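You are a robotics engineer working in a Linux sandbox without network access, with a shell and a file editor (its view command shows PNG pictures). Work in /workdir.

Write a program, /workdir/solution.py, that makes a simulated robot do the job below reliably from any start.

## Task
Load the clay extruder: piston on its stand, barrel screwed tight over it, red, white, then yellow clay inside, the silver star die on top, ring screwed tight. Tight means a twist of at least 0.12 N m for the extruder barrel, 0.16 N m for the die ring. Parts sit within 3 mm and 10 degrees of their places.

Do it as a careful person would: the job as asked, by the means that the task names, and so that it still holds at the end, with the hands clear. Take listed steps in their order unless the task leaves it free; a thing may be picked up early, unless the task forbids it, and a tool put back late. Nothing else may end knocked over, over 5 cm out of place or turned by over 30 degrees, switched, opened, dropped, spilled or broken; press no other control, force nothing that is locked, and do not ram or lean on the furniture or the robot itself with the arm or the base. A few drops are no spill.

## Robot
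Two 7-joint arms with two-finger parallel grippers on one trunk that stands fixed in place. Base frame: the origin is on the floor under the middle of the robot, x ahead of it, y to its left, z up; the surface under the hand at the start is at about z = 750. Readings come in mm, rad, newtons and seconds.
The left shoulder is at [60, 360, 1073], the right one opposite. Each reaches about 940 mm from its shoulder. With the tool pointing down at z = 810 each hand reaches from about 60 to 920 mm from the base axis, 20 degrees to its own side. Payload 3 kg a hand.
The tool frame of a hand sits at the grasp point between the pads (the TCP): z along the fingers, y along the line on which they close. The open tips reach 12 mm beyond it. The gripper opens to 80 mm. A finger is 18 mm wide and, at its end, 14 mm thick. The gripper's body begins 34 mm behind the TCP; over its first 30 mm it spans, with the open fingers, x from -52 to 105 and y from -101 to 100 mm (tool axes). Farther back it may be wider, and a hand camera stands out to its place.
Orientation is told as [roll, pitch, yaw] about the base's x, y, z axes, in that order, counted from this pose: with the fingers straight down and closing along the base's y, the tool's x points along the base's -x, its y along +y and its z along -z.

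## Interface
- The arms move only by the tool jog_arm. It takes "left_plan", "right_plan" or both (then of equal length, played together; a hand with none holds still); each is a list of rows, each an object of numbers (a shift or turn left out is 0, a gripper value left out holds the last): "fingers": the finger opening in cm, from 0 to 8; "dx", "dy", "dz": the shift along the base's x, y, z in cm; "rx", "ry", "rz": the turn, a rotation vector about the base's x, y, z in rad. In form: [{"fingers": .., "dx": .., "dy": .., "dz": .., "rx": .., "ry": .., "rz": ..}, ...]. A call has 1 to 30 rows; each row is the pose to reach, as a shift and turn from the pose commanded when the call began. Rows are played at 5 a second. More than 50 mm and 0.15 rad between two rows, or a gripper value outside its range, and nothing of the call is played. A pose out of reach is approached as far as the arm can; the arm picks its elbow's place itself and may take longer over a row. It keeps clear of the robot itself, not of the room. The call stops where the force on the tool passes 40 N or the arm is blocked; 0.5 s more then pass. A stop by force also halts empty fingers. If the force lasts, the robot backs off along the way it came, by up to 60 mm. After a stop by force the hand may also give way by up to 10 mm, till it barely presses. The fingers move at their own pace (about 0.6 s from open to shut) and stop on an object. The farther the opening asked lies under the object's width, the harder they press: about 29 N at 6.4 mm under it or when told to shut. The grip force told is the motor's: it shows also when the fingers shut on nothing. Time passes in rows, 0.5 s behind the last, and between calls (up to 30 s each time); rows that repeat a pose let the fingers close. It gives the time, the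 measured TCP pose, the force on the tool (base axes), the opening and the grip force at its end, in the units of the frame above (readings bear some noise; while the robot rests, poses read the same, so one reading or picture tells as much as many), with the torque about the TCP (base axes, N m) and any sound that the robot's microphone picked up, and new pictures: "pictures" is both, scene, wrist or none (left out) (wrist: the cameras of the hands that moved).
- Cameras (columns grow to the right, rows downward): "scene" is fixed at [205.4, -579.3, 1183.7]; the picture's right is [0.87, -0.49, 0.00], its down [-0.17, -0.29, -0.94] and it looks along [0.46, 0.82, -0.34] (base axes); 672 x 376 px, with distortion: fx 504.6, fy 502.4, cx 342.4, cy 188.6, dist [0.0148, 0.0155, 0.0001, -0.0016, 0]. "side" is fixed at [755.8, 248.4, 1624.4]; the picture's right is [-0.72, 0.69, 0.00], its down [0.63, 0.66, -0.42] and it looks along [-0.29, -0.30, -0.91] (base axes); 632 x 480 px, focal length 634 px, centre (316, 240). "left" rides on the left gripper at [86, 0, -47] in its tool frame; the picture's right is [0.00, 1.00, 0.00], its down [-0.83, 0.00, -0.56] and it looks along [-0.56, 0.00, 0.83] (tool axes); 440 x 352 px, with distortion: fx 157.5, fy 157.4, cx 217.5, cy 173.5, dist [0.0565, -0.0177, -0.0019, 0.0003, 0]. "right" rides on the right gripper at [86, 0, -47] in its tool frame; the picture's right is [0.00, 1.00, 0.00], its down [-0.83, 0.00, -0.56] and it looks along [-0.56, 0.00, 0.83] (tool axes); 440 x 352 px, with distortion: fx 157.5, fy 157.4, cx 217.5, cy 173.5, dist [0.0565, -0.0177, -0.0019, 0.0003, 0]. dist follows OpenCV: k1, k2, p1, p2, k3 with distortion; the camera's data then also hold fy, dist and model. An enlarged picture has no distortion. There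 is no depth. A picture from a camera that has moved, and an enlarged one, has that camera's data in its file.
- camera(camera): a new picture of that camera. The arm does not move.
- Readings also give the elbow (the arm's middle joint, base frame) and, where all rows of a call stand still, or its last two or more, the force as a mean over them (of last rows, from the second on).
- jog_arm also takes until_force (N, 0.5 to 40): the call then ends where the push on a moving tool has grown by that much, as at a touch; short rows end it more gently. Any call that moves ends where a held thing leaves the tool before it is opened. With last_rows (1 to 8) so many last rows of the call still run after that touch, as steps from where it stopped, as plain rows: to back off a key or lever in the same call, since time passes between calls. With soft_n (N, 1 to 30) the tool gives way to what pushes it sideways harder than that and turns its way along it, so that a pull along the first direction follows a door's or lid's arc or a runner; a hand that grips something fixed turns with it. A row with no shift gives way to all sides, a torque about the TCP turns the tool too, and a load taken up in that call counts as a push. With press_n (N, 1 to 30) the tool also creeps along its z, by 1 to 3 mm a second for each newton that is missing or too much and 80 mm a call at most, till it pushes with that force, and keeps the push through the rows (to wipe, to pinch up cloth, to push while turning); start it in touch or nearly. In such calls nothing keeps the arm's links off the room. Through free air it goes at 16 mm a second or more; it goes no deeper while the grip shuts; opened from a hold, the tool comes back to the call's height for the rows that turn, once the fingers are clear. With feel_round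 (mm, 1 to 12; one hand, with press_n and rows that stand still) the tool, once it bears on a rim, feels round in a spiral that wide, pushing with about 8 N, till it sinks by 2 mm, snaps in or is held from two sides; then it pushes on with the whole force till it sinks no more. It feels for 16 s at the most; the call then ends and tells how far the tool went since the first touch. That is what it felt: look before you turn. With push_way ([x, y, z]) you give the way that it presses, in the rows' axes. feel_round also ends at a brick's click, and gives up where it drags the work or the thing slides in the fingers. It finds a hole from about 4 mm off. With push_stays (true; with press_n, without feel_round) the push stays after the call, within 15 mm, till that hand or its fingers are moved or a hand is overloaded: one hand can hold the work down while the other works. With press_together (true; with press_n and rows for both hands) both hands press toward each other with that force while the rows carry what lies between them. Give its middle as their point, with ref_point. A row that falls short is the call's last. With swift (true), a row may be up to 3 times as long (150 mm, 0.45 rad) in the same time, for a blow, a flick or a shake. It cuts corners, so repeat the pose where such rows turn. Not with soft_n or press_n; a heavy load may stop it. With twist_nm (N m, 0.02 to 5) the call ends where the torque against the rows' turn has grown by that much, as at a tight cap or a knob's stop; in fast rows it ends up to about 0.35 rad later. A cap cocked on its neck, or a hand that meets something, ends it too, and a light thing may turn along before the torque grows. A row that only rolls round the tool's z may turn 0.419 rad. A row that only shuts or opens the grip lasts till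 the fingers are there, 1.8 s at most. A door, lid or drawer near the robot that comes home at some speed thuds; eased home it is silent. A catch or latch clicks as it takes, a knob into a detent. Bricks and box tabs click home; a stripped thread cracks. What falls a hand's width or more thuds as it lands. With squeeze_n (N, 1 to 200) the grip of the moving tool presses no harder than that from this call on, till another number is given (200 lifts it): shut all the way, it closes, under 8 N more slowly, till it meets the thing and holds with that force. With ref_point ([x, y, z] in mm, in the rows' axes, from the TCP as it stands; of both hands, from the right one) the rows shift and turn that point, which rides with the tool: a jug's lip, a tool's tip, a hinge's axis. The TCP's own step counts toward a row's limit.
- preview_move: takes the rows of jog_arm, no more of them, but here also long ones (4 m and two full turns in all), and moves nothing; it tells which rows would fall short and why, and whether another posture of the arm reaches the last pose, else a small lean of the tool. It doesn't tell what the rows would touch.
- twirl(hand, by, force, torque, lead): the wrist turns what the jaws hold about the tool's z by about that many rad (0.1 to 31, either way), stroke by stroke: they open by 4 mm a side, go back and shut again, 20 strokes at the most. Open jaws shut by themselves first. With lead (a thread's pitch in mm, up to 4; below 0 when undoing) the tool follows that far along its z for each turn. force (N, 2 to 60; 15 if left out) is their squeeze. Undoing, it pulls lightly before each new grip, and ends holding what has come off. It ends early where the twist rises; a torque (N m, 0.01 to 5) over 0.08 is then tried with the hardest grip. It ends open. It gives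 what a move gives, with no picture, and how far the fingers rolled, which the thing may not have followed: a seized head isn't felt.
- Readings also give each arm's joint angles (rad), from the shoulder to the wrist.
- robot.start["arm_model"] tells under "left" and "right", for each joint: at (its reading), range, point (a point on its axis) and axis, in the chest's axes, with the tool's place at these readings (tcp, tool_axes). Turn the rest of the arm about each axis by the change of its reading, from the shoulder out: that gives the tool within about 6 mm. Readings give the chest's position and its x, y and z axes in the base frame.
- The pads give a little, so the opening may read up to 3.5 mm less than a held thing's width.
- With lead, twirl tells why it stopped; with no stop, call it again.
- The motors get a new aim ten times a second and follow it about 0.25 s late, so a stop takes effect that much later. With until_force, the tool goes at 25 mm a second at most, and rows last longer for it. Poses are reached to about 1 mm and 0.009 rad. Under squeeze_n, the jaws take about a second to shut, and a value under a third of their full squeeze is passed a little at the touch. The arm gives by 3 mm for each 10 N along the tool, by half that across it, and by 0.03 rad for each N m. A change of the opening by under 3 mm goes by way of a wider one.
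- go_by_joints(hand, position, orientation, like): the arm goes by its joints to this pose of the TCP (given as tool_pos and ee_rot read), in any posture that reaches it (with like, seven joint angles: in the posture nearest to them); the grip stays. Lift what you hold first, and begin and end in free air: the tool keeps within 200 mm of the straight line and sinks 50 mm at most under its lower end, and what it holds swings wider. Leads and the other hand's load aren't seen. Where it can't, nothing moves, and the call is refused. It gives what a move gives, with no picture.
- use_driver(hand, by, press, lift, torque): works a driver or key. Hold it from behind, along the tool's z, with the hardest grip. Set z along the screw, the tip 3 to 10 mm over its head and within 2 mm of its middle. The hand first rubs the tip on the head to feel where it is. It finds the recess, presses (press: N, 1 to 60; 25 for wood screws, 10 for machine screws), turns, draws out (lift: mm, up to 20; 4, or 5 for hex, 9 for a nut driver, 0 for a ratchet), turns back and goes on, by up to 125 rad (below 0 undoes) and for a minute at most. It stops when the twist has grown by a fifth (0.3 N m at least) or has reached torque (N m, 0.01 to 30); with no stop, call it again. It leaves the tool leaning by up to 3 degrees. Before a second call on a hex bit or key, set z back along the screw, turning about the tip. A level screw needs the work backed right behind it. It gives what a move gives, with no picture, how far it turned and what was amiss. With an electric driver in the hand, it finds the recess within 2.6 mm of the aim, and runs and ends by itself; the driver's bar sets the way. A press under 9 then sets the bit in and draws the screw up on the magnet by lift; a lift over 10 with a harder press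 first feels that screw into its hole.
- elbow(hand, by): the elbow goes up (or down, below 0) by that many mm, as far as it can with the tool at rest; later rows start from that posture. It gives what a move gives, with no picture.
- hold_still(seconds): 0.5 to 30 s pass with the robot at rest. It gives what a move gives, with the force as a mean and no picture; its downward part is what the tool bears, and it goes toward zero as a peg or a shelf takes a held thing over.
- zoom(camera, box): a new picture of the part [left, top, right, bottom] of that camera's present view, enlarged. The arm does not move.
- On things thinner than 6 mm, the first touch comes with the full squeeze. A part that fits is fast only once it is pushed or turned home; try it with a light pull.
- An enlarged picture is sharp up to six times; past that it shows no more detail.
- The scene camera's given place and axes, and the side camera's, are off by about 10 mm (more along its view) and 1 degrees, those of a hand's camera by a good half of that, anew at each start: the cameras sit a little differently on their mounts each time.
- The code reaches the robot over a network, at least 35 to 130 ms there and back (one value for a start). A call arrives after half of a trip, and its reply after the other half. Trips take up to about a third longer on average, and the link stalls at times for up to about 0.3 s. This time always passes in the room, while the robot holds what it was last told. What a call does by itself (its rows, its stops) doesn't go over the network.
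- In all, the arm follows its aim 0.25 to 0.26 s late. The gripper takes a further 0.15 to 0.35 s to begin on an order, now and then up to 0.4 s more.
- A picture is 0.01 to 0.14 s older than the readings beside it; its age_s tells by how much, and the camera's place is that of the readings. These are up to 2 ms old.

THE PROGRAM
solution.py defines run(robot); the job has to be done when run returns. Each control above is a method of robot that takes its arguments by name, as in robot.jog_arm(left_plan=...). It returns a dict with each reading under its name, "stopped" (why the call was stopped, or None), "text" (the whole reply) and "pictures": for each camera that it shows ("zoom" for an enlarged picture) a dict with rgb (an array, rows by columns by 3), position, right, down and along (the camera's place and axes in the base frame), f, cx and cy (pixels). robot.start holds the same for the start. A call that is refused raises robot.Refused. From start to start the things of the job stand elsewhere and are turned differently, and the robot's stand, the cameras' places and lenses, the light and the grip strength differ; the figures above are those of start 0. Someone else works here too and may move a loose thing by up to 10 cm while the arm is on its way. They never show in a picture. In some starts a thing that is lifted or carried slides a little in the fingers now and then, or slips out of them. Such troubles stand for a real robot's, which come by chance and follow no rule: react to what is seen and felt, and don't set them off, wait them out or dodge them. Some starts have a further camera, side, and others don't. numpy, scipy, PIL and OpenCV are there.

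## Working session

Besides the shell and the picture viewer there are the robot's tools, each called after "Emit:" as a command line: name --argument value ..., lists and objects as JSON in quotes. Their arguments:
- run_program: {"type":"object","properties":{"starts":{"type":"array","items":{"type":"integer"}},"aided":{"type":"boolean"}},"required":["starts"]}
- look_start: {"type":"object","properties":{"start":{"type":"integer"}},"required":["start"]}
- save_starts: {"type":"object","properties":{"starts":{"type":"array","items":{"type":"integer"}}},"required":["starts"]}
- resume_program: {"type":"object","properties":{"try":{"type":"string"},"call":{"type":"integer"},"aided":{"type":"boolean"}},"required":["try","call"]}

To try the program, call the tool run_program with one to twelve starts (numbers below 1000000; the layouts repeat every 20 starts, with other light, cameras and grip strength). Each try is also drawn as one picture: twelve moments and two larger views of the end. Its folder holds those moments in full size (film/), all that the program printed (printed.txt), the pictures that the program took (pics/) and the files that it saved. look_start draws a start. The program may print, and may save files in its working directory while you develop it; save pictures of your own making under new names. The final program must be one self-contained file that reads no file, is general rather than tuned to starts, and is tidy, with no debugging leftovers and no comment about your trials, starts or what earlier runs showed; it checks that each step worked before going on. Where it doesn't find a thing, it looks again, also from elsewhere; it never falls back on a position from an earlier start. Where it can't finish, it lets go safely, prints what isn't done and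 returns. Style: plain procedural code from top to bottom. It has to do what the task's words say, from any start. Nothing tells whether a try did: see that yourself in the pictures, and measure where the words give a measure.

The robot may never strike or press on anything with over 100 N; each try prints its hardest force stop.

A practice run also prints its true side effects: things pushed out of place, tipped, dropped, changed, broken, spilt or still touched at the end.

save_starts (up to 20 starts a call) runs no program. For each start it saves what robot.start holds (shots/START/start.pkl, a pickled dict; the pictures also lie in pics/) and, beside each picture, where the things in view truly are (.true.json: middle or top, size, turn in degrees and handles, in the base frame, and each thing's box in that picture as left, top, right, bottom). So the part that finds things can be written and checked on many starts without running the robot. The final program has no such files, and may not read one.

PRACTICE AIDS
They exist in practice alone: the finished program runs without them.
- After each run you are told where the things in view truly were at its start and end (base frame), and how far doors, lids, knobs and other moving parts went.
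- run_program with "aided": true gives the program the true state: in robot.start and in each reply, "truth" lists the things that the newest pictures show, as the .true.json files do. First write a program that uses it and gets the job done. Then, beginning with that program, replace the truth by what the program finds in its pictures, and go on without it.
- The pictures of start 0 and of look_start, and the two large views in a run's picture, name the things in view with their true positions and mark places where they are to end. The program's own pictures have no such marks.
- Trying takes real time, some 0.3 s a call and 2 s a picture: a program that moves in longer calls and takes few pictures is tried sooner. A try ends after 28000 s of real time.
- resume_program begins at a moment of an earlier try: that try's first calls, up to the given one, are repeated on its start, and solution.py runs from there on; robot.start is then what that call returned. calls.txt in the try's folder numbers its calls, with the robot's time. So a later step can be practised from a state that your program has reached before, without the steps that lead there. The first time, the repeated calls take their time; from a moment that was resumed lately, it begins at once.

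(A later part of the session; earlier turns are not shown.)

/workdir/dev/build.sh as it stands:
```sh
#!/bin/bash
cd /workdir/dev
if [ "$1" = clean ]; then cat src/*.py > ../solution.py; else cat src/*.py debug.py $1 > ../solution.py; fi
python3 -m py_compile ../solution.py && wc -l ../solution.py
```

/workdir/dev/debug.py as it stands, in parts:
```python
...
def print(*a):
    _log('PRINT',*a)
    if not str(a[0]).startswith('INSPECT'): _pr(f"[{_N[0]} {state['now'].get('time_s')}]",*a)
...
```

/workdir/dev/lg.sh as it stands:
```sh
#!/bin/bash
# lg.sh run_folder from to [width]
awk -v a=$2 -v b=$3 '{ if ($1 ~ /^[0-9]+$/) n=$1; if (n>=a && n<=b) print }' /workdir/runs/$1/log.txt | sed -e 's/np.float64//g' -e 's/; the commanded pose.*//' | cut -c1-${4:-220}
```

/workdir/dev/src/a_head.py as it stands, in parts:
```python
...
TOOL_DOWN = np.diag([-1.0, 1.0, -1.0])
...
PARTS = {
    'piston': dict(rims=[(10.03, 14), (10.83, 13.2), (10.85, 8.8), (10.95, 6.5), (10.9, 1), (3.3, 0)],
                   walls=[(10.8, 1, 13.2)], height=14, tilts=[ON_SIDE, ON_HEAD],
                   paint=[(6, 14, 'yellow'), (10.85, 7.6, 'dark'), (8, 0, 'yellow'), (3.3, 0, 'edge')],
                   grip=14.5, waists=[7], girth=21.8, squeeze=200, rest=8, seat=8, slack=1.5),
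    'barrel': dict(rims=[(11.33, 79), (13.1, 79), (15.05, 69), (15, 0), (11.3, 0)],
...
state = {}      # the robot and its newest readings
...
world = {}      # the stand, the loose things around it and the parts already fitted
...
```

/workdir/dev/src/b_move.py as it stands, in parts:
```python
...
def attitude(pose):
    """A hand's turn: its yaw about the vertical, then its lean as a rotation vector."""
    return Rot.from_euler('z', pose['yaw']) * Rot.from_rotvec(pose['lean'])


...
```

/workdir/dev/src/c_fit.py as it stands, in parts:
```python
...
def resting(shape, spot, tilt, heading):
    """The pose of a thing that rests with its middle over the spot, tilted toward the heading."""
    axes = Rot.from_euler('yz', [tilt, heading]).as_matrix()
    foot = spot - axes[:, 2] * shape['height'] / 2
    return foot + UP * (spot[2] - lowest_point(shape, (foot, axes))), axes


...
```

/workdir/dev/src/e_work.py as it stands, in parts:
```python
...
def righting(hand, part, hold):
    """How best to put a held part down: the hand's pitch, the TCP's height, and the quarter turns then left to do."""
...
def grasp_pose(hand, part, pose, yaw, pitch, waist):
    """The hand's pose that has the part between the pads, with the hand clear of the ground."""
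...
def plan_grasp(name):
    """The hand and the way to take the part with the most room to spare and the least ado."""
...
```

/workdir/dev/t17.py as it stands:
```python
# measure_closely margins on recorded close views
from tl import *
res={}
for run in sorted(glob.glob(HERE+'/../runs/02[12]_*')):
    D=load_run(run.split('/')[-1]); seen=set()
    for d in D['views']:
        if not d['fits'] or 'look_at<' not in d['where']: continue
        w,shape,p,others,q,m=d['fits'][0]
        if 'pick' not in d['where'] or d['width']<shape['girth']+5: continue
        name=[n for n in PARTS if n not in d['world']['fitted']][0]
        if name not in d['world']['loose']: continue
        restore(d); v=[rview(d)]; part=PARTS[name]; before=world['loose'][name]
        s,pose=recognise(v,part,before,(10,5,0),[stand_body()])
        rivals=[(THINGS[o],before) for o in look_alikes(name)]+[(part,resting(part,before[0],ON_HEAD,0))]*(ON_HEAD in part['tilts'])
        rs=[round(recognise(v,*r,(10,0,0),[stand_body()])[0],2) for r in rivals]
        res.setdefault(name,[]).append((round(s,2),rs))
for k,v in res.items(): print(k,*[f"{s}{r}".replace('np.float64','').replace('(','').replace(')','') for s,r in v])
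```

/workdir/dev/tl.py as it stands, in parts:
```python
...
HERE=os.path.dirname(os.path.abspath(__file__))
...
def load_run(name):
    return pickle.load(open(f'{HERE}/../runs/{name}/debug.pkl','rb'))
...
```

```bash
cd /workdir/dev; sed -i "s/if 'pick' not in d\['where'\] or d\['width'\]<shape\['girth'\]+5: continue/if 'still_as' not in d['where']: continue/" t17.py; python3 t17.py
```

```text
piston 0.91[0.31, 0.38] 0.72[0.2, 0.33] 0.93[0.38, 0.4] 0.8[0.17, 0.32] 0.9[0.27, 0.39] 0.0[0.0, 0.0] 0.91[0.3, 0.39] 0.87[0.34, 0.35] 0.89[0.31, 0.39] 0.93[0.33, 0.39] 0.97[0.32, 0.43] 0.92[0.34, 0.39] 0.87[0.2, 0.32] 0.9[0.36, 0.4] 0.93[0.31, 0.4] 0.93[0.33, 0.37] 0.88[0.28, 0.39]
barrel 0.77[0.21, 0.52] 0.82[0.21, 0.51] 0.85[0.24, 0.5] 0.77[0.21, 0.53] 0.84[0.24, 0.5] 0.81[0.21, 0.48] 0.7[0.19, 0.38] 0.73[0.21, 0.54] 0.86[0.26, 0.53] 0.49[0.27, 0.11] 0.82[0.21, 0.55] 0.82[0.2, 0.46] 0.8[0.22, 0.44] 0.83[0.23, 0.47] 0.9[0.21, 0.53] 0.81[0.2, 0.47] 0.72[0.19, 0.5]
red clay 0.84[] 0.87[] 0.85[] 0.83[] 0.82[] 0.83[] 0.82[] 0.83[] 0.83[] 0.83[] 0.0[] 0.87[] 0.82[] 0.81[] 0.78[] 0.0[] 0.87[] 0.82[]
white clay 0.77[] 0.8[] 0.76[] 0.84[] 0.69[] 0.62[] 0.86[] 0.78[] 0.83[] 0.81[] 0.75[] 0.87[] 0.79[] 0.85[] 0.83[] 0.85[]
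yellow clay 0.82[] 0.87[] 0.0[] 0.82[] 0.87[] 0.86[] 0.78[] 0.84[] 0.87[] 0.87[] 0.81[] 0.87[] 0.82[] 0.91[] 0.84[] 0.83[]
star die 0.79[0.26] 0.83[0.23] 0.77[0.25] 0.75[0.26] 0.79[0.18] 0.8[0.3] 0.79[0.25] 0.75[0.27] 0.81[0.28] 0.8[0.29] 0.78[0.26] 0.76[0.26] 0.83[0.27] 0.78[0.23] 0.78[0.29]
ring 0.91[0.53] 0.85[0.48] 0.91[0.44] 0.86[0.48] 0.86[0.46] 0.84[0.45] 0.85[0.48] 0.85[0.46] 0.83[0.47] 0.86[0.45] 0.84[0.46] 0.84[0.46] 0.89[0.5] 0.0[0.0] 0.92[0.43]
```

```bash
cd /workdir/dev; cat > t18.py <<'E'
# plan_grasp on recorded worlds, upright and tipped
from tl import *
rng=np.random.default_rng(0); stat={}
for run in sorted(glob.glob(HERE+'/../runs/022_*'))+sorted(glob.glob(HERE+'/../runs/021_*'))[:4]:
    D=load_run(run.split('/')[-1]); out=[]
    for name,s in D['snap'].items():
        state.update(s['state']); world.clear(); import copy; world.update(copy.deepcopy(s['world'])); world['tried']=[]
        if name not in world['loose']: continue
        t=time.time()
        try: h,w=plan_grasp(name); out.append(f"{name[:4]} {h[0]} p{w[1]}")
        except Setback as e: out.append(f"{name[:4]} NONE")
        spot=world['loose'][name][0].copy()
        for tilt in PARTS[name]['tilts']:
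            for k in range(2):
                world['tried']=[]
                world['loose'][name]=pose=resting(PARTS[name],spot,tilt,rng.uniform(0,6.28))
                try:
                    h,w=plan_grasp(name); g=grasp_pose(h,PARTS[name],pose,*w); tool=attitude(g).as_matrix()@TOOL_DOWN
                    r=righting(h,PARTS[name],((pose[0]-g['pos'])@tool,tool.T@pose[1]))
                    stat.setdefault((name[-6:],round(tilt,1)),[]).append(f"{w[1]}/{r[0]:.1f}/{r[2]:.1f}")
                except Setback: stat.setdefault((name[-6:],round(tilt,1)),[]).append('NONE')
    print(run[-7:],out)
for k,v in stat.items(): print(k,' '.join(v))
E
time python3 t18.py
```

```text
start12 ['barr l p0', 'red  r p0', 'whit r p0', 'yell l p0', 'star r p0', 'ring r p0']
start15 ['barr l p-0.42', 'red  l p0', 'whit r p0', 'yell l p0', 'star r p0', 'ring l p0']
start16 ['barr l p0', 'red  r p0', 'whit r p0', 'yell l p0', 'star r p0', 'ring l p0']
start17 ['barr l p0', 'red  r p0', 'whit l p0', 'yell l p0', 'star r p0', 'ring l p0']
start18 ['barr l p0', 'red  r p0', 'whit r p0', 'yell l p-0.2', 'star r p0', 'ring l p0']
start19 ['barr l p0', 'red  r p0', 'whit l p0', 'yell l p0', 'star l p0', 'ring l p0']
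start20 ['barr l p0', 'red  l p0', 'whit r p0', 'yell l p0', 'star r p0', 'ring l p0']
_start8 ['barr l p0', 'red  r p0', 'whit r p0', 'yell r p0', 'star r p0', 'ring r p0']
start10 ['barr l p0', 'red  l p0', 'whit r p0', 'yell r p0', 'star r p0', 'ring l p0']
start11 ['barr l p0', 'red  r p0', 'whit r p0', 'yell r p0', 'star r p0', 'ring l p0']
start12 ['barr l p0', 'red  l p0', 'whit r p0', 'yell l p0']
start13 ['barr r p0', 'red  r p0', 'whit r p0', 'yell r p0', 'star r p0', 'ring r p0']
('barrel', 1.6) 0.2/0.2/1.0 -0.2/1.3/0.1 -0.42/1.2/0.0 -0.42/1.2/0.0 -0.2/1.3/0.1 -0.2/1.3/0.1 -0.2/1.3/0.1 -0.2/1.3/0.1 0.2/0.2/1.0 NONE NONE -0.2/1.3/0.1 -0.42/1.2/0.0 -0.42/1.2/0.0 -0.2/1.3/0.1 -0.2/1.3/0.1 -0.2/1.3/0.1 -0.2/1.3/0.1 0/0.0/1.0 -0.2/1.3/0.1 -0.2/1.3/0.1 -0.2/1.3/0.1 -0.2/1.3/0.1 -0.42/1.2/0.0
('barrel', 3.1) -0.42/1.1/1.1 -0.42/1.1/1.1 -0.42/1.1/1.1 -0.42/1.1/1.1 -0.42/1.1/1.1 -0.42/1.1/1.1 -0.42/1.1/1.1 -0.42/1.1/1.1 -0.42/1.1/1.1 -0.42/1.1/1.1 -0.42/1.1/1.1 -0.42/1.1/1.1 -0.42/1.1/1.1 -0.42/1.1/1.1 -0.42/1.1/1.1 -0.42/1.1/1.1 -0.42/1.1/1.1 -0.42/1.1/1.1 -0.42/1.1/1.1 -0.42/1.1/1.1 -0.42/1.1/1.1 -0.42/1.1/1.1 -0.42/1.1/1.1 -0.42/1.1/1.1
('d clay', 1.6) 0.6/-0.5/0.5 -0.42/0.9/0.3 -0.42/0.8/0.4 -0.2/0.9/0.5 -0.42/0.8/0.4 -0.42/0.9/0.3 -0.2/0.9/0.5 -0.2/0.9/0.5 -0.2/0.9/0.5 -0.2/0.9/0.5 -0.2/0.9/0.5 -0.2/0.9/0.5 -0.2/0.9/0.5 -0.2/0.9/0.5 -0.2/0.9/0.5 -0.2/0.9/0.5 -0.2/0.9/0.5 -0.42/0.8/0.4 -0.42/0.8/0.4 -0.42/0.9/0.3 -0.42/0.8/0.4 -0.42/0.8/0.4 -0.2/0.9/0.5 -0.2/0.9/0.5
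('e clay', 1.6) -0.42/0.8/0.4 -0.42/0.8/0.4 -0.42/0.9/0.3 -0.42/0.9/0.3 -0.2/0.9/0.5 -0.2/0.9/0.5 -0.2/0.9/0.5 -0.42/0.9/0.3 -0.42/0.8/0.4 -0.42/0.9/0.3 -0.42/0.8/0.4 -0.42/0.9/0.3 -0.42/0.9/0.3 -0.2/0.9/0.5 -0.42/0.9/0.3 -0.2/0.1/1.0 -0.2/0.9/0.5 -0.2/0.9/0.5 -0.42/0.8/0.4 -0.42/0.9/0.3 -0.42/0.9/0.3 -0.42/0.9/0.3 -0.2/0.9/0.5 0.6/-0.5/0.5
('w clay', 1.6) -0.42/0.8/0.4 -0.42/0.9/0.3 -0.2/0.9/0.5 -0.2/0.9/0.5 0.6/-0.5/0.5 -0.2/0.9/0.5 -0.42/0.8/0.4 -0.42/0.9/0.3 0.6/-0.5/0.5 -0.42/-0.5/1.0 0/0.0/1.0 -0.42/0.9/0.3 -0.42/0.9/0.3 -0.2/0.9/0.5 0.6/-0.5/0.5 -0.42/0.9/0.3 -0.42/0.9/0.3 -0.42/0.8/0.4 -0.2/0.9/0.5 -0.2/0.9/0.5 -0.42/0.8/0.4 -0.2/0.9/0.5 -0.2/0.9/0.5 -0.2/0.9/0.5
('ar die', 1.2) 0.4/-0.5/0.4 0.2/0.6/1.0 0.2/-0.2/1.0 -0.42/0.5/0.3 0.4/-0.5/0.4 0.4/-0.5/0.4 0/-0.4/1.0 0.6/-0.4/0.2 0.4/-0.5/0.4 0.4/-0.5/0.4 0.6/-0.4/0.2 -0.2/0.2/1.0 0.4/-0.5/0.4 0.4/-0.5/0.4 0/-0.4/1.0 0.4/-0.5/0.4 0.4/-0.5/0.4 0.4/-0.5/0.4 NONE 0.6/-0.4/0.2 -0.42/0.5/0.3 0.4/-0.5/0.4
('ar die', 2.0) 0.2/0.6/1.0 0.2/0.6/1.0 0.2/-0.2/1.0 0.2/0.6/1.0 0.2/0.6/1.0 0.2/0.6/1.0 0.2/-0.2/1.0 0.2/0.6/1.0 0.2/0.6/1.0 0.4/0.8/1.0 0.6/0.9/1.1 -0.2/-0.5/1.1 -0.2/0.2/1.0 0.2/-0.2/1.0 0.2/-0.2/1.0 0.2/0.6/1.0 0.2/-0.2/1.0 0.2/-0.2/1.0 -0.2/0.2/1.0 0.4/0.8/1.0 0.2/-0.2/1.0 0.2/0.6/1.0
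('ar die', 3.1) 0.2/0.2/2.0 0.2/0.2/2.0 0.2/0.2/2.0 0.2/0.2/2.0 0.4/0.4/2.0 0.4/0.4/2.0 0.2/0.2/2.0 0.4/0.4/2.0 0.2/0.2/2.0 0.2/0.2/2.0 0.6/0.6/2.0 0.6/0.6/2.0 0.2/0.2/2.0 0.2/0.2/2.0 0.2/0.2/2.0 0.2/0.2/2.0 0.4/0.4/2.0 0.4/0.4/2.0 0.6/0.6/2.0 0.6/0.6/2.0 -0.2/-0.2/2.0 -0.2/-0.2/2.0
('ring', 1.6) -0.42/0.6/0.6 -0.42/0.6/0.6 -0.2/0.8/0.6 0.4/-0.5/0.7 -0.2/0.8/0.6 0.4/-0.5/0.7 0.6/-0.5/0.5 0.6/-0.5/0.5 -0.2/0.8/0.6 0.6/-0.5/0.5 0.2/-0.5/1.0 -0.42/0.6/0.6 0.4/-0.5/0.7 0.6/-0.5/0.5 -0.2/-0.2/1.0 0.6/-0.5/1.0 0.6/-0.5/0.5 -0.42/0.6/0.6 -0.42/0.6/0.6 -0.2/0.8/0.6 -0.2/0.8/0.6 0.6/-0.5/1.0
('ring', 3.1) -0.42/1.0/1.2 -0.42/1.0/1.2 -0.42/1.0/1.2 -0.42/1.0/1.2 -0.42/1.0/1.2 -0.42/1.0/1.2 -0.42/1.0/1.2 -0.42/1.0/1.2 -0.42/1.0/1.2 -0.42/1.0/1.2 -0.42/1.0/1.2 -0.42/1.0/1.2 -0.42/1.0/1.2 -0.42/1.0/1.2 -0.42/1.0/1.2 -0.42/1.0/1.2 -0.42/1.0/1.2 -0.42/1.0/1.2 -0.42/1.0/1.2 -0.42/1.0/1.2 -0.42/1.0/1.2 -0.42/1.0/1.2
real	7m27.746s
user	7m27.600s
sys	0m0.160s
```

```bash
cd /workdir/dev; ./lg.sh 022_start15 52 66 230; grep -n "def plan_grasp" -A32 src_v2/e_work.py
```

```text
53 84.3 travel<approach<pick L 11 4.01  pos [618.8, 162.5, 906.8] rot [-0.004, -0.419, -2.267] F [-0.1, 0.16, 0.26] M [0.0, -0.01, 0.01] w 40.3 0.0 j [0.0, 0.4, 0.2, 1.9, 0.3, 1.0, -2.2] 
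     fit [54] recognise<check_neighbours<approach at [659.93 171.05 757.84] d [-0.08  0.34 -0.  ] tilt [-0.  0.] q 0.93
55 85.7 approach<pick L 4   pos [620.7, 162.9, 862.8] rot [-0.004, -0.419, -2.267] F [-0.1, -0.8, -0.5] M [0.0, -0.02, 0.0] w 40.3 0.0 j [0.0, 0.5, 0.2, 1.9, 0.3, 0.9, -2.2] 
     examine [56] at [608.8  154.67 758.17] axis [-0. -0.  1.] q 0.92
     fit [56] recognise<still_as_planned<approach at [608.52 151.61 757.84] d [ 1.45  4.46 -0.  ] tilt [-0.  0.] q 0.23
57 89.4 travel<approach<pick L 8 4.0  pos [609.1, 154.1, 908.5] rot [-0.004, -0.003, -2.26] F [-0.23, -0.13, 0.17] M [0.02, -0.01, -0.01] w 40.3 0.1 j [0.2, 0.3, 0.1, 2.1, -0.1, 0.7, -1.9] 
     fit [58] recognise<check_neighbours<approach at [660.04 171.17 757.84] d [0.02 0.45 0.  ] tilt [0. 0.] q 0.99
59 90.8 approach<pick L 4   pos [608.8, 154.8, 864.1] rot [-0.004, -0.003, -2.26] F [-0.1, 0.2, 0.2] M [-0.01, 0.01, 0.03] w 40.3 0.0 j [0.2, 0.4, 0.1, 2.1, -0.1, 0.6, -1.8] 
     examine [60] at [608.86 154.77 757.74] axis [-0. -0.  1.] q 0.82
     fit [60] recognise<still_as_planned<approach at [612.43 156.34 758.17] d [ 3.64  1.67 -0.  ] tilt [-0.  0.] q 0.32
61 95.0 pick L 12  {'until_force': 6} pos [608.9, 154.3, 815.6] rot [-0.004, -0.003, -2.26] F [0.3, 0.3, -0.1] M [0.02, -0.03, 0.03] w 40.3 0.1 j [0.2, 0.5, 0.1, 2.1, -0.1, 0.6, -1.8] 
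62 96.3 pick L 2 0.0 {'squeeze_n': 200} pos [608.9, 154.3, 815.5] rot [-0.004, -0.003, -2.26] F [-0.21, 0.19, 0.12] M [0.0, -0.01, 0.0] w 29.6 35.2 j [0.2, 0.5, 0.1, 2.1, -0.1, 0.6, -1.8] 
     fit [63] pick at [609.44 154.86 757.84] d [ 0.57  0.09 -0.  ] tilt [-0. -0.] q 0.78
64 98.7 travel<insert L 9   pos [698.6, 19.0, 941.4] rot [-0.007, -0.005, -2.246] F [-0.6, 0.2, -1.7] M [-0.03, 0.02, 0.01] w 29.6 35.0 j [0.4, 0.7, 0.2, 1.4, -0.1, 1.1, -1.7] 
     fit [65] check_hold<insert at [698.87  19.61 883.72] d [-0.05  0.03 -0.02] tilt [ 0.21 -0.02] q 0.87
     fit [65] check_hold<insert at [698.86  19.61 883.71] d [-0.06  0.02 -0.03] tilt [ 0.21 -0.02] q 0.87
     fit [66] locate_stand<insert at [700.05  19.67 842.84] d [-0.08 -0.02  0.  ] tilt [ 0. -0.] q 0.83
107:def plan_grasp(name):
108-    """The hand and its pose that take the part with the most room to spare and the least ado."""
109-    part, pose, choices = PARTS[name], world['loose'][name], []
110-    points = surroundings(name, on_axis(pose, part['waist']))
111-    for hand in SIDES:
112-        for yaw, pitch in grasp_turns(hand, pose):
113-            grasp = grasp_pose(hand, part, pose, yaw, pitch)
114-            tool = attitude(grasp).as_matrix() @ TOOL_DOWN
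115-            effort = strain(hand, grasp) + strain(hand, dict(pos=world['stand'], yaw=0, lean=np.zeros(3)))
116-            effort += from_shoulder(hand, pose[0])[0] / 1000 + 0.03 * abs(yaw - working_yaw(hand))
117-            effort += (2 if is_upright(pose) else 1) * abs(righting_pitch(part, pose[1][:, 2] @ tool))
118-            room = clearance(hand, grasp, girth(part, pose) + 10, points)
119-            if room > 0.1:
120-                choices.append((room - effort, hand, grasp))
121-    if not choices:
122-        raise Setback(f'there is no room for the hand at the {name}')
123-    return max(choices, key=lambda choice: choice[0])[1:]
124-
125-
126-def check_neighbours(hand, name):
127-    """From above the part: the things around it must still be where they were seen."""
128-    spot = world['loose'][name][0]
129-    view = look(hand, spot, 220)
130-    bodies = {other: (THINGS[other], pose) for other, pose in world['loose'].items()}
131-    for other, (shape, pose) in bodies.items():
132-        around = [stand_body()] + [body for key, body in bodies.items() if key != other]
133-        rim = on_axis(pose, shape['height']) + circle(15, 0, 8)
134-        in_sight = in_picture(view, project(view, rim)).all() and unhidden(rim, camera_of(view)[0], around).all()
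135-        if other != name and in_sight and np.linalg.norm(pose[0] - spot) < 120:
136-            if recognise([view], shape, pose, 3, around)[0] < 0.15:
137-                raise Setback(f'the {other} has been moved')
138-
139-
```

```bash
cd /workdir/dev; ./build.sh x.py
```

```text
1318 ../solution.py
```

Emit:
run_program --starts '[21,23,26,29,33,39]' --aided true

```text
start 21: the program ran to its end; ended at 730 s after 359 calls; force stops 0; side effects: none; picture: runs/025_start21/film.png
truly, at the start (base frame, mm): piston middle [605.0, -49.0, 766.0], turned -86.0 degrees; clay slug middle [658.0, -124.0, 767.0], turned -112.0 degrees; clay slug middle [592.0, -124.0, 767.0], turned -20.0 degrees; clay slug middle [606.0, 15.0, 767.0], turned -6.0 degrees; star die middle [678.0, -174.0, 770.0], turned -72.0 degrees; extruder barrel middle [666.0, 84.0, 798.0], turned 104.0 degrees; die ring middle [744.0, 96.0, 766.0], turned -4.0 degrees; notebook middle [615.0, 335.0, 756.0], turned 7.0 degrees; unbaked clay toadstool middle [850.0, 350.0, 782.0], turned -70.0 degrees; baking tile middle [850.0, 350.0, 753.0], turned -87.0 degrees; microfibre cloth middle [865.0, 168.0, 761.0], its own corners [[789.0, 251.0, 753.0], [785.0, 241.0, 759.0], [773.0, 236.0, 762.0], [795.0, 252.0, 770.0]], 27% lying open; square die middle [635.0, -198.0, 770.0], turned -90.0 degrees; extruder stand middle [705.0, -30.0, 809.0], turned -90.0 degrees; clay work board middle [670.0, -30.0, 754.0], turned -90.0 degrees
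truly, at the end (base frame, mm): piston middle [618.0, -88.0, 766.0], turned 102.0 degrees; clay slug middle [665.0, 82.0, 767.0], turned 1.0 degrees; clay slug middle [592.0, -124.0, 767.0], turned -20.0 degrees; clay slug middle [606.0, 15.0, 767.0], turned -6.0 degrees; star die middle [678.0, -174.0, 770.0], turned -72.0 degrees; extruder barrel middle [596.0, 84.0, 798.0], turned -145.0 degrees; die ring middle [641.0, -56.0, 766.0], turned -112.0 degrees; notebook middle [615.0, 335.0, 756.0], turned 7.0 degrees; square die middle [635.0, -198.0, 770.0], turned -90.0 degrees; scale power key middle [781.0, -374.0, 772.0], slid to -0.0 (shut 0.0, open 2.0); scale tare key middle [778.0, -468.0, 772.0], slid to -0.0 (shut 0.0, open 2.0); unbaked clay toadstool middle [850.0, 350.0, 782.0], turned -70.0 degrees; digital scale middle [848.0, -423.0, 762.0], turned -92.0 degrees; baking tile middle [850.0, 350.0, 753.0], turned -87.0 degrees
truly, parts that move: scale power key slides from 0 (shut) to 2 (open) mm: -0 at the start, -0 to -0 on the way, -0 at the end; top pedestal drawer slides from 0 (shut) to 455 (open) mm: 0 at the start, 0 to 0 on the way, 0 at the end; scale tare key slides from 0 (shut) to 2 (open) mm: -0 at the start, -0 to -0 on the way, -0 at the end; dial turns from 0 (shut) to 355 (open) degrees: 0 at the start, 0 to 0 on the way, 0 at the end
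[98 179.0] barrel [90, 0, 'OK']
[184 359.0] piston [90, 0, '159: is not as it was seen', 0, 'OK']
[247 480.9] red clay [86, 0, 'OK']
[358 726.3] ring [178, 90, '304:fingers are 4.3 mm apart', 0, 'OK']

start 23: the program ran to its end; ended at 894 s after 435 calls; force stops 1, the hardest at 40 N; side effects: none; picture: runs/025_start23/film.png
truly, at the start (base frame, mm): piston middle [606.0, 47.0, 766.0], turned 68.0 degrees; clay slug middle [694.0, -71.0, 767.0], turned -12.0 degrees; clay slug middle [617.0, -11.0, 767.0], turned -164.0 degrees; clay slug middle [622.0, -70.0, 767.0], turned 131.0 degrees; star die middle [727.0, -128.0, 770.0], turned -158.0 degrees; extruder barrel middle [734.0, 170.0, 798.0], turned 36.0 degrees; die ring middle [668.0, 118.0, 766.0], turned 73.0 degrees; square die middle [635.0, -148.0, 770.0], turned -90.0 degrees; notebook middle [615.0, 385.0, 756.0], turned 7.0 degrees; extruder stand middle [705.0, 20.0, 809.0], turned -90.0 degrees; clay work board middle [670.0, 20.0, 754.0], turned -90.0 degrees; scale power key middle [781.0, -324.0, 772.0], slid to -0.0 (shut 0.0, open 2.0); scale tare key middle [778.0, -418.0, 772.0], slid to -0.0 (shut 0.0, open 2.0); unbaked clay toadstool middle [850.0, 400.0, 782.0], turned -70.0 degrees
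truly, at the end (base frame, mm): piston middle [617.0, 55.0, 766.0], turned -128.0 degrees; clay slug middle [660.0, -90.0, 767.0], turned -132.0 degrees; clay slug middle [617.0, -11.0, 767.0], turned -164.0 degrees; clay slug middle [622.0, -70.0, 767.0], turned 131.0 degrees; star die middle [727.0, -128.0, 770.0], turned -158.0 degrees; extruder barrel middle [615.0, 150.0, 798.0], turned -26.0 degrees; die ring middle [699.0, 172.0, 766.0], turned -76.0 degrees; notebook middle [615.0, 385.0, 756.0], turned 7.0 degrees; scale tare key middle [778.0, -418.0, 772.0], slid to -0.0 (shut 0.0, open 2.0); scale power key middle [781.0, -324.0, 772.0], slid to -0.0 (shut 0.0, open 2.0); square die middle [635.0, -148.0, 770.0], turned -90.0 degrees; unbaked clay toadstool middle [850.0, 400.0, 782.0], turned -70.0 degrees; digital scale middle [848.0, -373.0, 762.0], turned -92.0 degrees; baking tile middle [850.0, 400.0, 753.0], turned -87.0 degrees
truly, parts that move: scale power key slides from 0 (shut) to 2 (open) mm: -0 at the start, -0 to -0 on the way, -0 at the end; scale tare key slides from 0 (shut) to 2 (open) mm: -0 at the start, -0 to -0 on the way, -0 at the end; top pedestal drawer slides from 0 (shut) to 455 (open) mm: 0 at the start, 0 to 0 on the way, 0 at the end; dial turns from 0 (shut) to 355 (open) degrees: 0 at the start, 0 to 0 on the way, 0 at the end
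[94 172.1] barrel [80, 0, 'OK']
[278 569.8] ring [178, 91, '159:fingers are 3.9 mm apart', '253:stopped in row 11 (left hand): f', 0, 'OK']
[343 695.6] red clay [85, 0, 'OK']
[434 890.0] piston [91, 89, 0, 'OK']

start 26: the program ran to its end; ended at 680 s after 320 calls; force stops 0; side effects: none; picture: runs/025_start26/film.png
truly, at the start (base frame, mm): piston middle [683.0, -246.0, 766.0], turned -39.0 degrees; clay slug middle [606.0, -141.0, 767.0], turned -127.0 degrees; clay slug middle [682.0, -195.0, 767.0], turned 69.0 degrees; clay slug middle [600.0, 42.0, 767.0], turned 8.0 degrees; star die middle [618.0, -28.0, 770.0], turned 69.0 degrees; extruder barrel middle [675.0, 31.0, 798.0], turned 40.0 degrees; die ring middle [635.0, 93.0, 766.0], turned 143.0 degrees; square die middle [635.0, -248.0, 770.0], turned -90.0 degrees; notebook middle [615.0, 285.0, 756.0], turned 7.0 degrees; clay work board middle [670.0, -80.0, 754.0], turned -90.0 degrees; extruder stand middle [705.0, -80.0, 809.0], turned -90.0 degrees; scale power key middle [781.0, -424.0, 772.0], slid to -0.0 (shut 0.0, open 2.0)
truly, at the end (base frame, mm): piston middle [609.0, -190.0, 766.0], turned 155.0 degrees; clay slug middle [606.0, -141.0, 767.0], turned -127.0 degrees; clay slug middle [682.0, -195.0, 767.0], turned 69.0 degrees; clay slug middle [612.0, 33.0, 767.0], turned 171.0 degrees; star die middle [618.0, -28.0, 770.0], turned 69.0 degrees; extruder barrel middle [609.0, -93.0, 798.0], turned -135.0 degrees; die ring middle [666.0, 84.0, 766.0], turned 35.0 degrees; notebook middle [615.0, 285.0, 756.0], turned 7.0 degrees; square die middle [635.0, -248.0, 770.0], turned -90.0 degrees; scale power key middle [781.0, -424.0, 772.0],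 slid to -0.0 (shut 0.0, open 2.0); scale tare key middle [778.0, -518.0, 772.0], slid to -0.0 (shut 0.0, open 2.0); unbaked clay toadstool middle [850.0, 300.0, 782.0], turned -70.0 degrees; digital scale middle [848.0, -473.0, 762.0], turned -92.0 degrees; baking tile middle [850.0, 300.0, 753.0], turned -87.0 degrees; extruder stand middle [705.0, -80.0, 809.0], turned -90.0 degrees
truly, parts that move: scale power key slides from 0 (shut) to 2 (open) mm: -0 at the start, -0 to -0 on the way, -0 at the end; top pedestal drawer slides from 0 (shut) to 455 (open) mm: 0 at the start, 0 to 0 on the way, 0 at the end; scale tare key slides from 0 (shut) to 2 (open) mm: -0 at the start, -0 to -0 on the way, -0 at the end; dial turns from 0 (shut) to 355 (open) degrees: 0 at the start, 0 to 0 on the way, 0 at the end; middle pedestal drawer slides from 0 (shut) to 455 (open) mm: 0 at the start, 0 to 0 on the way, 0 at the end
[97 184.5] piston [90, 0, 'OK']
[161 318.2] yellow clay [87, 0, 'OK']
[223 449.2] barrel [90, 0, 'OK']
[319 674.7] ring [178, 90, 0, 'OK']

start 29: the program ran to its end; ended at 774 s after 381 calls; force stops 0; side effects: none; picture: runs/025_start29/film.png
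truly, at the start (base frame, mm): piston middle [685.0, -162.0, 766.0], turned -71.0 degrees; clay slug middle [729.0, 141.0, 767.0], turned -3.0 degrees; clay slug middle [683.0, -110.0, 767.0], turned -87.0 degrees; clay slug middle [598.0, -10.0, 767.0], turned 124.0 degrees; star die middle [630.0, -95.0, 770.0], turned 35.0 degrees; extruder barrel middle [602.0, 53.0, 798.0], turned 20.0 degrees; die ring middle [618.0, 200.0, 766.0], turned -115.0 degrees; square die middle [635.0, -148.0, 770.0], turned -90.0 degrees; scale power key middle [781.0, -324.0, 772.0], slid to -0.0 (shut 0.0, open 2.0); extruder stand middle [705.0, 20.0, 809.0], turned -90.0 degrees; clay work board middle [670.0, 20.0, 754.0], turned -90.0 degrees; scale tare key middle [778.0, -418.0, 772.0], slid to -0.0 (shut 0.0, open 2.0); notebook middle [615.0, 385.0, 756.0], turned 7.0 degrees; digital scale middle [848.0, -373.0, 762.0], turned -92.0 degrees
truly, at the end (base frame, mm): piston middle [609.0, 57.0, 766.0], turned -162.0 degrees; clay slug middle [720.0, 152.0, 767.0], turned 21.0 degrees; clay slug middle [683.0, -110.0, 767.0], turned -87.0 degrees; clay slug middle [598.0, -10.0, 767.0], turned 124.0 degrees; star die middle [630.0, -95.0, 770.0], turned 35.0 degrees; extruder barrel middle [610.0, 120.0, 798.0], turned 168.0 degrees; die ring middle [656.0, 170.0, 766.0], turned 21.0 degrees; notebook middle [615.0, 385.0, 756.0], turned 7.0 degrees; scale tare key middle [778.0, -418.0, 772.0], slid to -0.0 (shut 0.0, open 2.0); scale power key middle [781.0, -324.0, 772.0], slid to -0.0 (shut 0.0, open 2.0); square die middle [635.0, -148.0, 770.0], turned -90.0 degrees; unbaked clay toadstool middle [850.0, 400.0, 782.0], turned -70.0 degrees; digital scale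 middle [848.0, -373.0, 762.0], turned -92.0 degrees; baking tile middle [850.0, 400.0, 753.0], turned -87.0 degrees; catalyst bottle cap middle [900.0, -545.0, 854.0], turned -105.0 degrees
truly, parts that move: scale power key slides from 0 (shut) to 2 (open) mm: -0 at the start, -0 to -0 on the way, -0 at the end; scale tare key slides from 0 (shut) to 2 (open) mm: -0 at the start, -0 to -0 on the way, -0 at the end; top pedestal drawer slides from 0 (shut) to 455 (open) mm: 0 at the start, 0 to 0 on the way, 0 at the end
[93 179.4] barrel [91, 0, 'OK']
[156 307.5] piston [91, 0, 'OK']
[316 648.4] ring [178, 90, 90, 91, 0, 'OK']
[380 768.4] red clay [87, 0, 'OK']

start 33: the program ran to its end; ended at 493 s after 252 calls; force stops 0; side effects: none; picture: runs/025_start33/film.png
truly, at the start (base frame, mm): piston middle [716.0, 44.0, 766.0], turned -139.0 degrees; clay slug middle [746.0, -196.0, 767.0], turned 115.0 degrees; clay slug middle [670.0, -198.0, 767.0], turned 134.0 degrees; clay slug middle [614.0, 67.0, 767.0], turned 20.0 degrees; star die middle [620.0, -184.0, 770.0], turned 60.0 degrees; extruder barrel middle [597.0, -117.0, 798.0], turned -57.0 degrees; die ring middle [611.0, -17.0, 766.0], turned 104.0 degrees; square die middle [635.0, -248.0, 770.0], turned -90.0 degrees; extruder stand middle [705.0, -80.0, 809.0], turned -90.0 degrees; scale power key middle [781.0, -424.0, 772.0], slid to -0.0 (shut 0.0, open 2.0); clay work board middle [670.0, -80.0, 754.0], turned -90.0 degrees; notebook middle [615.0, 285.0, 756.0], turned 7.0 degrees; scale tare key middle [778.0, -517.0, 772.0], slid to -0.0 (shut 0.0, open 2.0); digital scale middle [849.0, -473.0, 762.0], turned -92.0 degrees; unbaked clay toadstool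 middle [850.0, 300.0, 782.0], turned -70.0 degrees; microfibre cloth middle [865.0, 118.0, 761.0], its own corners [[789.0, 201.0, 753.0], [785.0, 191.0, 759.0], [773.0, 186.0, 762.0], [795.0, 202.0, 770.0]], 27% lying open
truly, at the end (base frame, mm): piston middle [608.0, -111.0, 766.0], turned 75.0 degrees; clay slug middle [610.0, -52.0, 767.0], turned -29.0 degrees; clay slug middle [670.0, -198.0, 767.0], turned 134.0 degrees; clay slug middle [614.0, 67.0, 767.0], turned 20.0 degrees; star die middle [620.0, -184.0, 770.0], turned 60.0 degrees; extruder barrel middle [704.0, -236.0, 798.0], turned -78.0 degrees; die ring middle [655.0, 9.0, 766.0], turned 106.0 degrees; notebook middle [615.0, 285.0, 756.0], turned 7.0 degrees; square die middle [635.0, -248.0, 770.0], turned -90.0 degrees; scale power key middle [781.0, -424.0, 772.0], slid to -0.0 (shut 0.0, open 2.0); scale tare key middle [778.0, -517.0, 772.0], slid to -0.0 (shut 0.0, open 2.0); unbaked clay toadstool middle [850.0, 300.0, 782.0], turned -70.0 degrees; digital scale middle [849.0, -473.0, 762.0], turned -92.0 degrees; extruder stand middle [705.0, -80.0, 809.0], turned -90.0 degrees; baking tile middle [850.0, 300.0, 753.0], turned -87.0 degrees; clay work board middle [670.0, -80.0, 754.0], turned -90.0 degrees
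truly, parts that move: scale power key slides from 0 (shut) to 2 (open) mm: -0 at the start, -0 to -0 on the way, -0 at the end; scale tare key slides from 0 (shut) to 2 (open) mm: -0 at the start, -0 to -0 on the way, -0 at the end; top pedestal drawer slides from 0 (shut) to 455 (open) mm: 0 at the start, 0 to 0 on the way, 0 at the end; middle pedestal drawer slides from 0 (shut) to 455 (open) mm: 0 at the start, 0 to 0 on the way, 0 at the end; dial turns from 0 (shut) to 355 (open) degrees: 0 at the start, 0 to 0 on the way, 0 at the end
[95 175.7] barrel [90, 0, 'OK']
[100 184.0] tip failed ring the ring is not as it was seen
[125 231.6] ring [0, 'OK']
[188 363.3] piston [89, 0, 'OK']
[251 488.1] red clay [92, 0, 'OK']

start 39: the program ran to its end; ended at 718 s after 343 calls; force stops 0; side effects: none; picture: runs/025_start39/film.png
truly, at the start (base frame, mm): piston middle [721.0, 249.0, 766.0], turned -121.0 degrees; clay slug middle [736.0, -114.0, 767.0], turned -25.0 degrees; clay slug middle [609.0, 1.0, 767.0], turned 21.0 degrees; clay slug middle [683.0, 157.0, 767.0], turned -67.0 degrees; star die middle [622.0, 103.0, 770.0], turned 170.0 degrees; extruder barrel middle [738.0, 178.0, 798.0], turned -113.0 degrees; die ring middle [618.0, 203.0, 766.0], turned -146.0 degrees; square die middle [635.0, -98.0, 770.0], turned -90.0 degrees; notebook middle [615.0, 435.0, 756.0], turned 7.0 degrees; scale power key middle [781.0, -274.0, 772.0], slid to -0.0 (shut 0.0, open 2.0); extruder stand middle [705.0, 70.0, 809.0], turned -90.0 degrees; clay work board middle [670.0, 70.0, 754.0], turned -90.0 degrees; scale tare key middle [778.0, -367.0, 772.0], slid to -0.0 (shut 0.0, open 2.0); digital scale middle [849.0, -323.0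, 762.0], turned -92.0 degrees; microfibre cloth middle [865.0, 268.0, 761.0], its own corners [[789.0, 351.0, 753.0], [785.0, 341.0, 759.0], [773.0, 336.0, 762.0], [795.0, 352.0, 770.0]], 27% lying open; unbaked clay toadstool middle [850.0, 450.0, 782.0], turned -70.0 degrees
truly, at the end (base frame, mm): piston middle [715.0, 231.0, 766.0], turned 44.0 degrees; clay slug middle [736.0, -114.0, 767.0], turned -25.0 degrees; clay slug middle [609.0, 1.0, 767.0], turned 21.0 degrees; clay slug middle [714.0, -41.0, 767.0], turned 164.0 degrees; star die middle [622.0, 103.0, 770.0], turned 170.0 degrees; extruder barrel middle [649.0, -39.0, 798.0], turned 20.0 degrees; die ring middle [619.0, 207.0, 766.0], turned -129.0 degrees; notebook middle [615.0, 435.0, 756.0], turned 7.0 degrees; scale tare key middle [778.0, -367.0, 772.0], slid to -0.0 (shut 0.0, open 2.0); scale power key middle [781.0, -274.0, 772.0], slid to -0.0 (shut 0.0, open 2.0); square die middle [635.0, -98.0, 770.0], turned -90.0 degrees; unbaked clay toadstool middle [850.0, 450.0, 782.0], turned -70.0 degrees; catalyst bottle cap middle [900.0, -495.0, 854.0], turned -105.0 degrees; digital scale middle [849.0, -323.0, 762.0], turned -92.0 degrees; baking tile middle [850.0, 450.0, 753.0], turned -87.0 degrees; silicone can cap middle [910.0, -586.0, 920.0], turned -82.0 degrees
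truly, parts that move: scale power key slides from 0 (shut) to 2 (open) mm: -0 at the start, -0 to -0 on the way, -0 at the end; scale tare key slides from 0 (shut) to 2 (open) mm: -0 at the start, -0 to -0 on the way, -0 at the end; top pedestal drawer slides from 0 (shut) to 455 (open) mm: 0 at the start, 0 to 0 on the way, 0 at the end
[95 178.4] yellow clay [94, 0, 'OK']
[157 310.7] barrel [90, 0, 'OK']
[278 579.4] ring [178, 90, '221:piston has been moved', 90, 0, 'OK']
[342 712.6] piston [90, 0, 'OK']
```

```bash
cd /workdir/dev; rm -rf src_v3; cp -r src src_v3; ./lg.sh 025_start23 150 160 210 | grep -v "recognise<study"; echo ...; ./lg.sh 025_start23 160 258 210 | grep -E "STUDY|TRUTH|^25[0-9]|PRINT"
```

```text
150 288.9 travel<study<study L 6   pos [601.3, 159.2, 978.8] rot [-0.002, 0.003, -2.068] F [-0.57, 0.07, -0.11] M [-0.02, 0.06, 0.03] w 46.5 0.0 j [0.1, 0.2, 0.2, 2.1, -0.1, 0.9, -1.7] 
152 290.6 travel<study<study L 5   pos [675.1, 65.7, 979.4] rot [-0.002, 0.003, -2.068] F [0.4, -0.66, -0.01] M [0.0, 0.0, 0.06] w 46.5 0.1 j [0.2, 0.5, 0.2, 1.6, -0.1, 1.0, -1.5] 
     examine [149, 151, 153] at [714.13 150.52 776.76] axis [-0.38 -0.92 -0.01] q 0.58
     STUDY ring [716. 142. 759.] -> (array([711.5, 144.1, 776.7]), array([-0.38, -0.92, -0.01]))
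     identify {'piston': ([606.5, 46.2, 758.9], 1.0), 'barrel': ([615.0, 150.4, 758.9], 1.0), 'red clay': ([694.9, -71.7, 758.9], 1.0), 'white clay': ([615.5, -10.6, 758.9], 1.0), 'yellow clay': ([620.3, -69.2,
154 302.2 travel<approach<pick L 14 2.4  pos [711.6, 143.8, 908.8] rot [0.0, 0.206, 2.758] F [-0.28, -0.03, 0.0] M [-0.01, -0.01, -0.07] w 24.3 0.1 j [-0.1, 0.6, 0.4, 1.8, -0.4, 0.6, -3.0] 
156 303.9 approach<pick<_run0 L 5   pos [711.9, 143.5, 859.0] rot [0.0, 0.206, 2.758] F [-0.1, -0.4, 0.3] M [0.0, 0.02, 0.03] w 24.3 0.1 j [-0.0, 0.7, 0.4, 1.8, -0.4, 0.5, -3.0] 
157 306.8 approach<pick<_run0 L 12  {'until_force': 6} pos [711.5, 144.8, 804.2] rot [0.0, 0.204, 2.758] F [-0.3, -0.1, 0.6] M [0.01, 0.01, 0.01] w 24.3 0.0 j [-0.0, 0.8, 0.3, 1.8, -0.5, 0.5, -2.9] 
158 309.0 pick<_run0 L 8  {'until_force': 6} pos [712.1, 144.0, 776.8] rot [0.0, 0.206, 2.758] F [0.5, -0.3, 0.0] M [0.0, 0.01, 0.0] w 24.3 0.0 j [0.0, 0.8, 0.3, 1.8, -0.5, 0.4, -2.9] 
159 310.4 pick<_run0 L 2 0.0 {'squeeze_n': 200} pos [712.0, 144.0, 777.9] rot [0.0, 0.206, 2.758] F [-0.47, -0.04, 1.51] M [0.0, 0.02, 0.02] w 3.9 31.0 j [0.0, 0.8, 0.3, 1.8, -0.5, 0.4, -2.9] 
160 311.5 let_go<empty_hands<_run0 L 2 1.49  pos [712.0, 143.9, 777.4] rot [-0.002, 0.206, 2.758] F [0.11, -0.21, 1.96] M [0.0, -0.04, 0.0] w 15.1 0.4 j [0.0, 0.8, 0.3, 1.8, -0.5, 0.4, -2.9] 
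...
TRUTH [('die ring', [714.0, 149.0, 776.0])]
     STUDY ring [631. 150. 759.] -> None
     STUDY ring [746.  48. 759.] -> None
     STUDY ring [746. -10. 759.] -> None
     STUDY ring [615. 150. 759.] -> None
     STUDY ring [654. 122. 759.] -> None
     STUDY ring [774.  80. 759.] -> None
     STUDY ring [770. -42. 759.] -> None
     STUDY ring [615. 150. 759.] -> None
     STUDY ring [618. 172. 759.] -> None
251 514.4 travel<study<study L 5   pos [680.9, -47.6, 978.5] rot [0.005, 0.004, -2.215] F [0.48, -0.74, 0.26] M [0.0, -0.02, 0.0] w 15.0 0.0 j [0.6, 0.7, 0.0, 1.3, -0.0, 1.2, -1.6] 
     STUDY ring [732.  20. 759.] -> None
253 524.5 travel<study<study L 13   pos [832.5, 285.4, 978.6] rot [0.003, 0.002, -1.882] F [0.3, -1.0, 0.3] M [0.08, -0.03, -0.02] w 15.0 0.0 j [0.1, 0.9, -0.1, 1.0, 0.1, 1.3, -1.8] stopped in row 11 (left hand
254 camera {'camera': 'side'} taken
TRUTH [('die ring', [699.0, 172.0, 766.0])]
255 528.3 travel<survey<search L 16   pos [650.3, 145.0, 994.2] rot [-0.002, -0.004, 0.002] F [-0.4, -0.01, 0.02] M [-0.02, -0.02, -0.03] w 15.0 0.0 j [0.6, 0.3, -0.3, 1.9, 0.1, 1.0, 0.3] 
258 530.9 travel<park<make_room L 9   pos [529.7, 389.4, 1049.2] rot [-0.002, -0.004, 0.002] F [-0.35, 0.73, -0.17] M [0.01, -0.01, 0.01] w 15.0 0.1 j [0.5, -0.2, -0.5, 2.4, -0.1, 1.0, 0.0] 
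```

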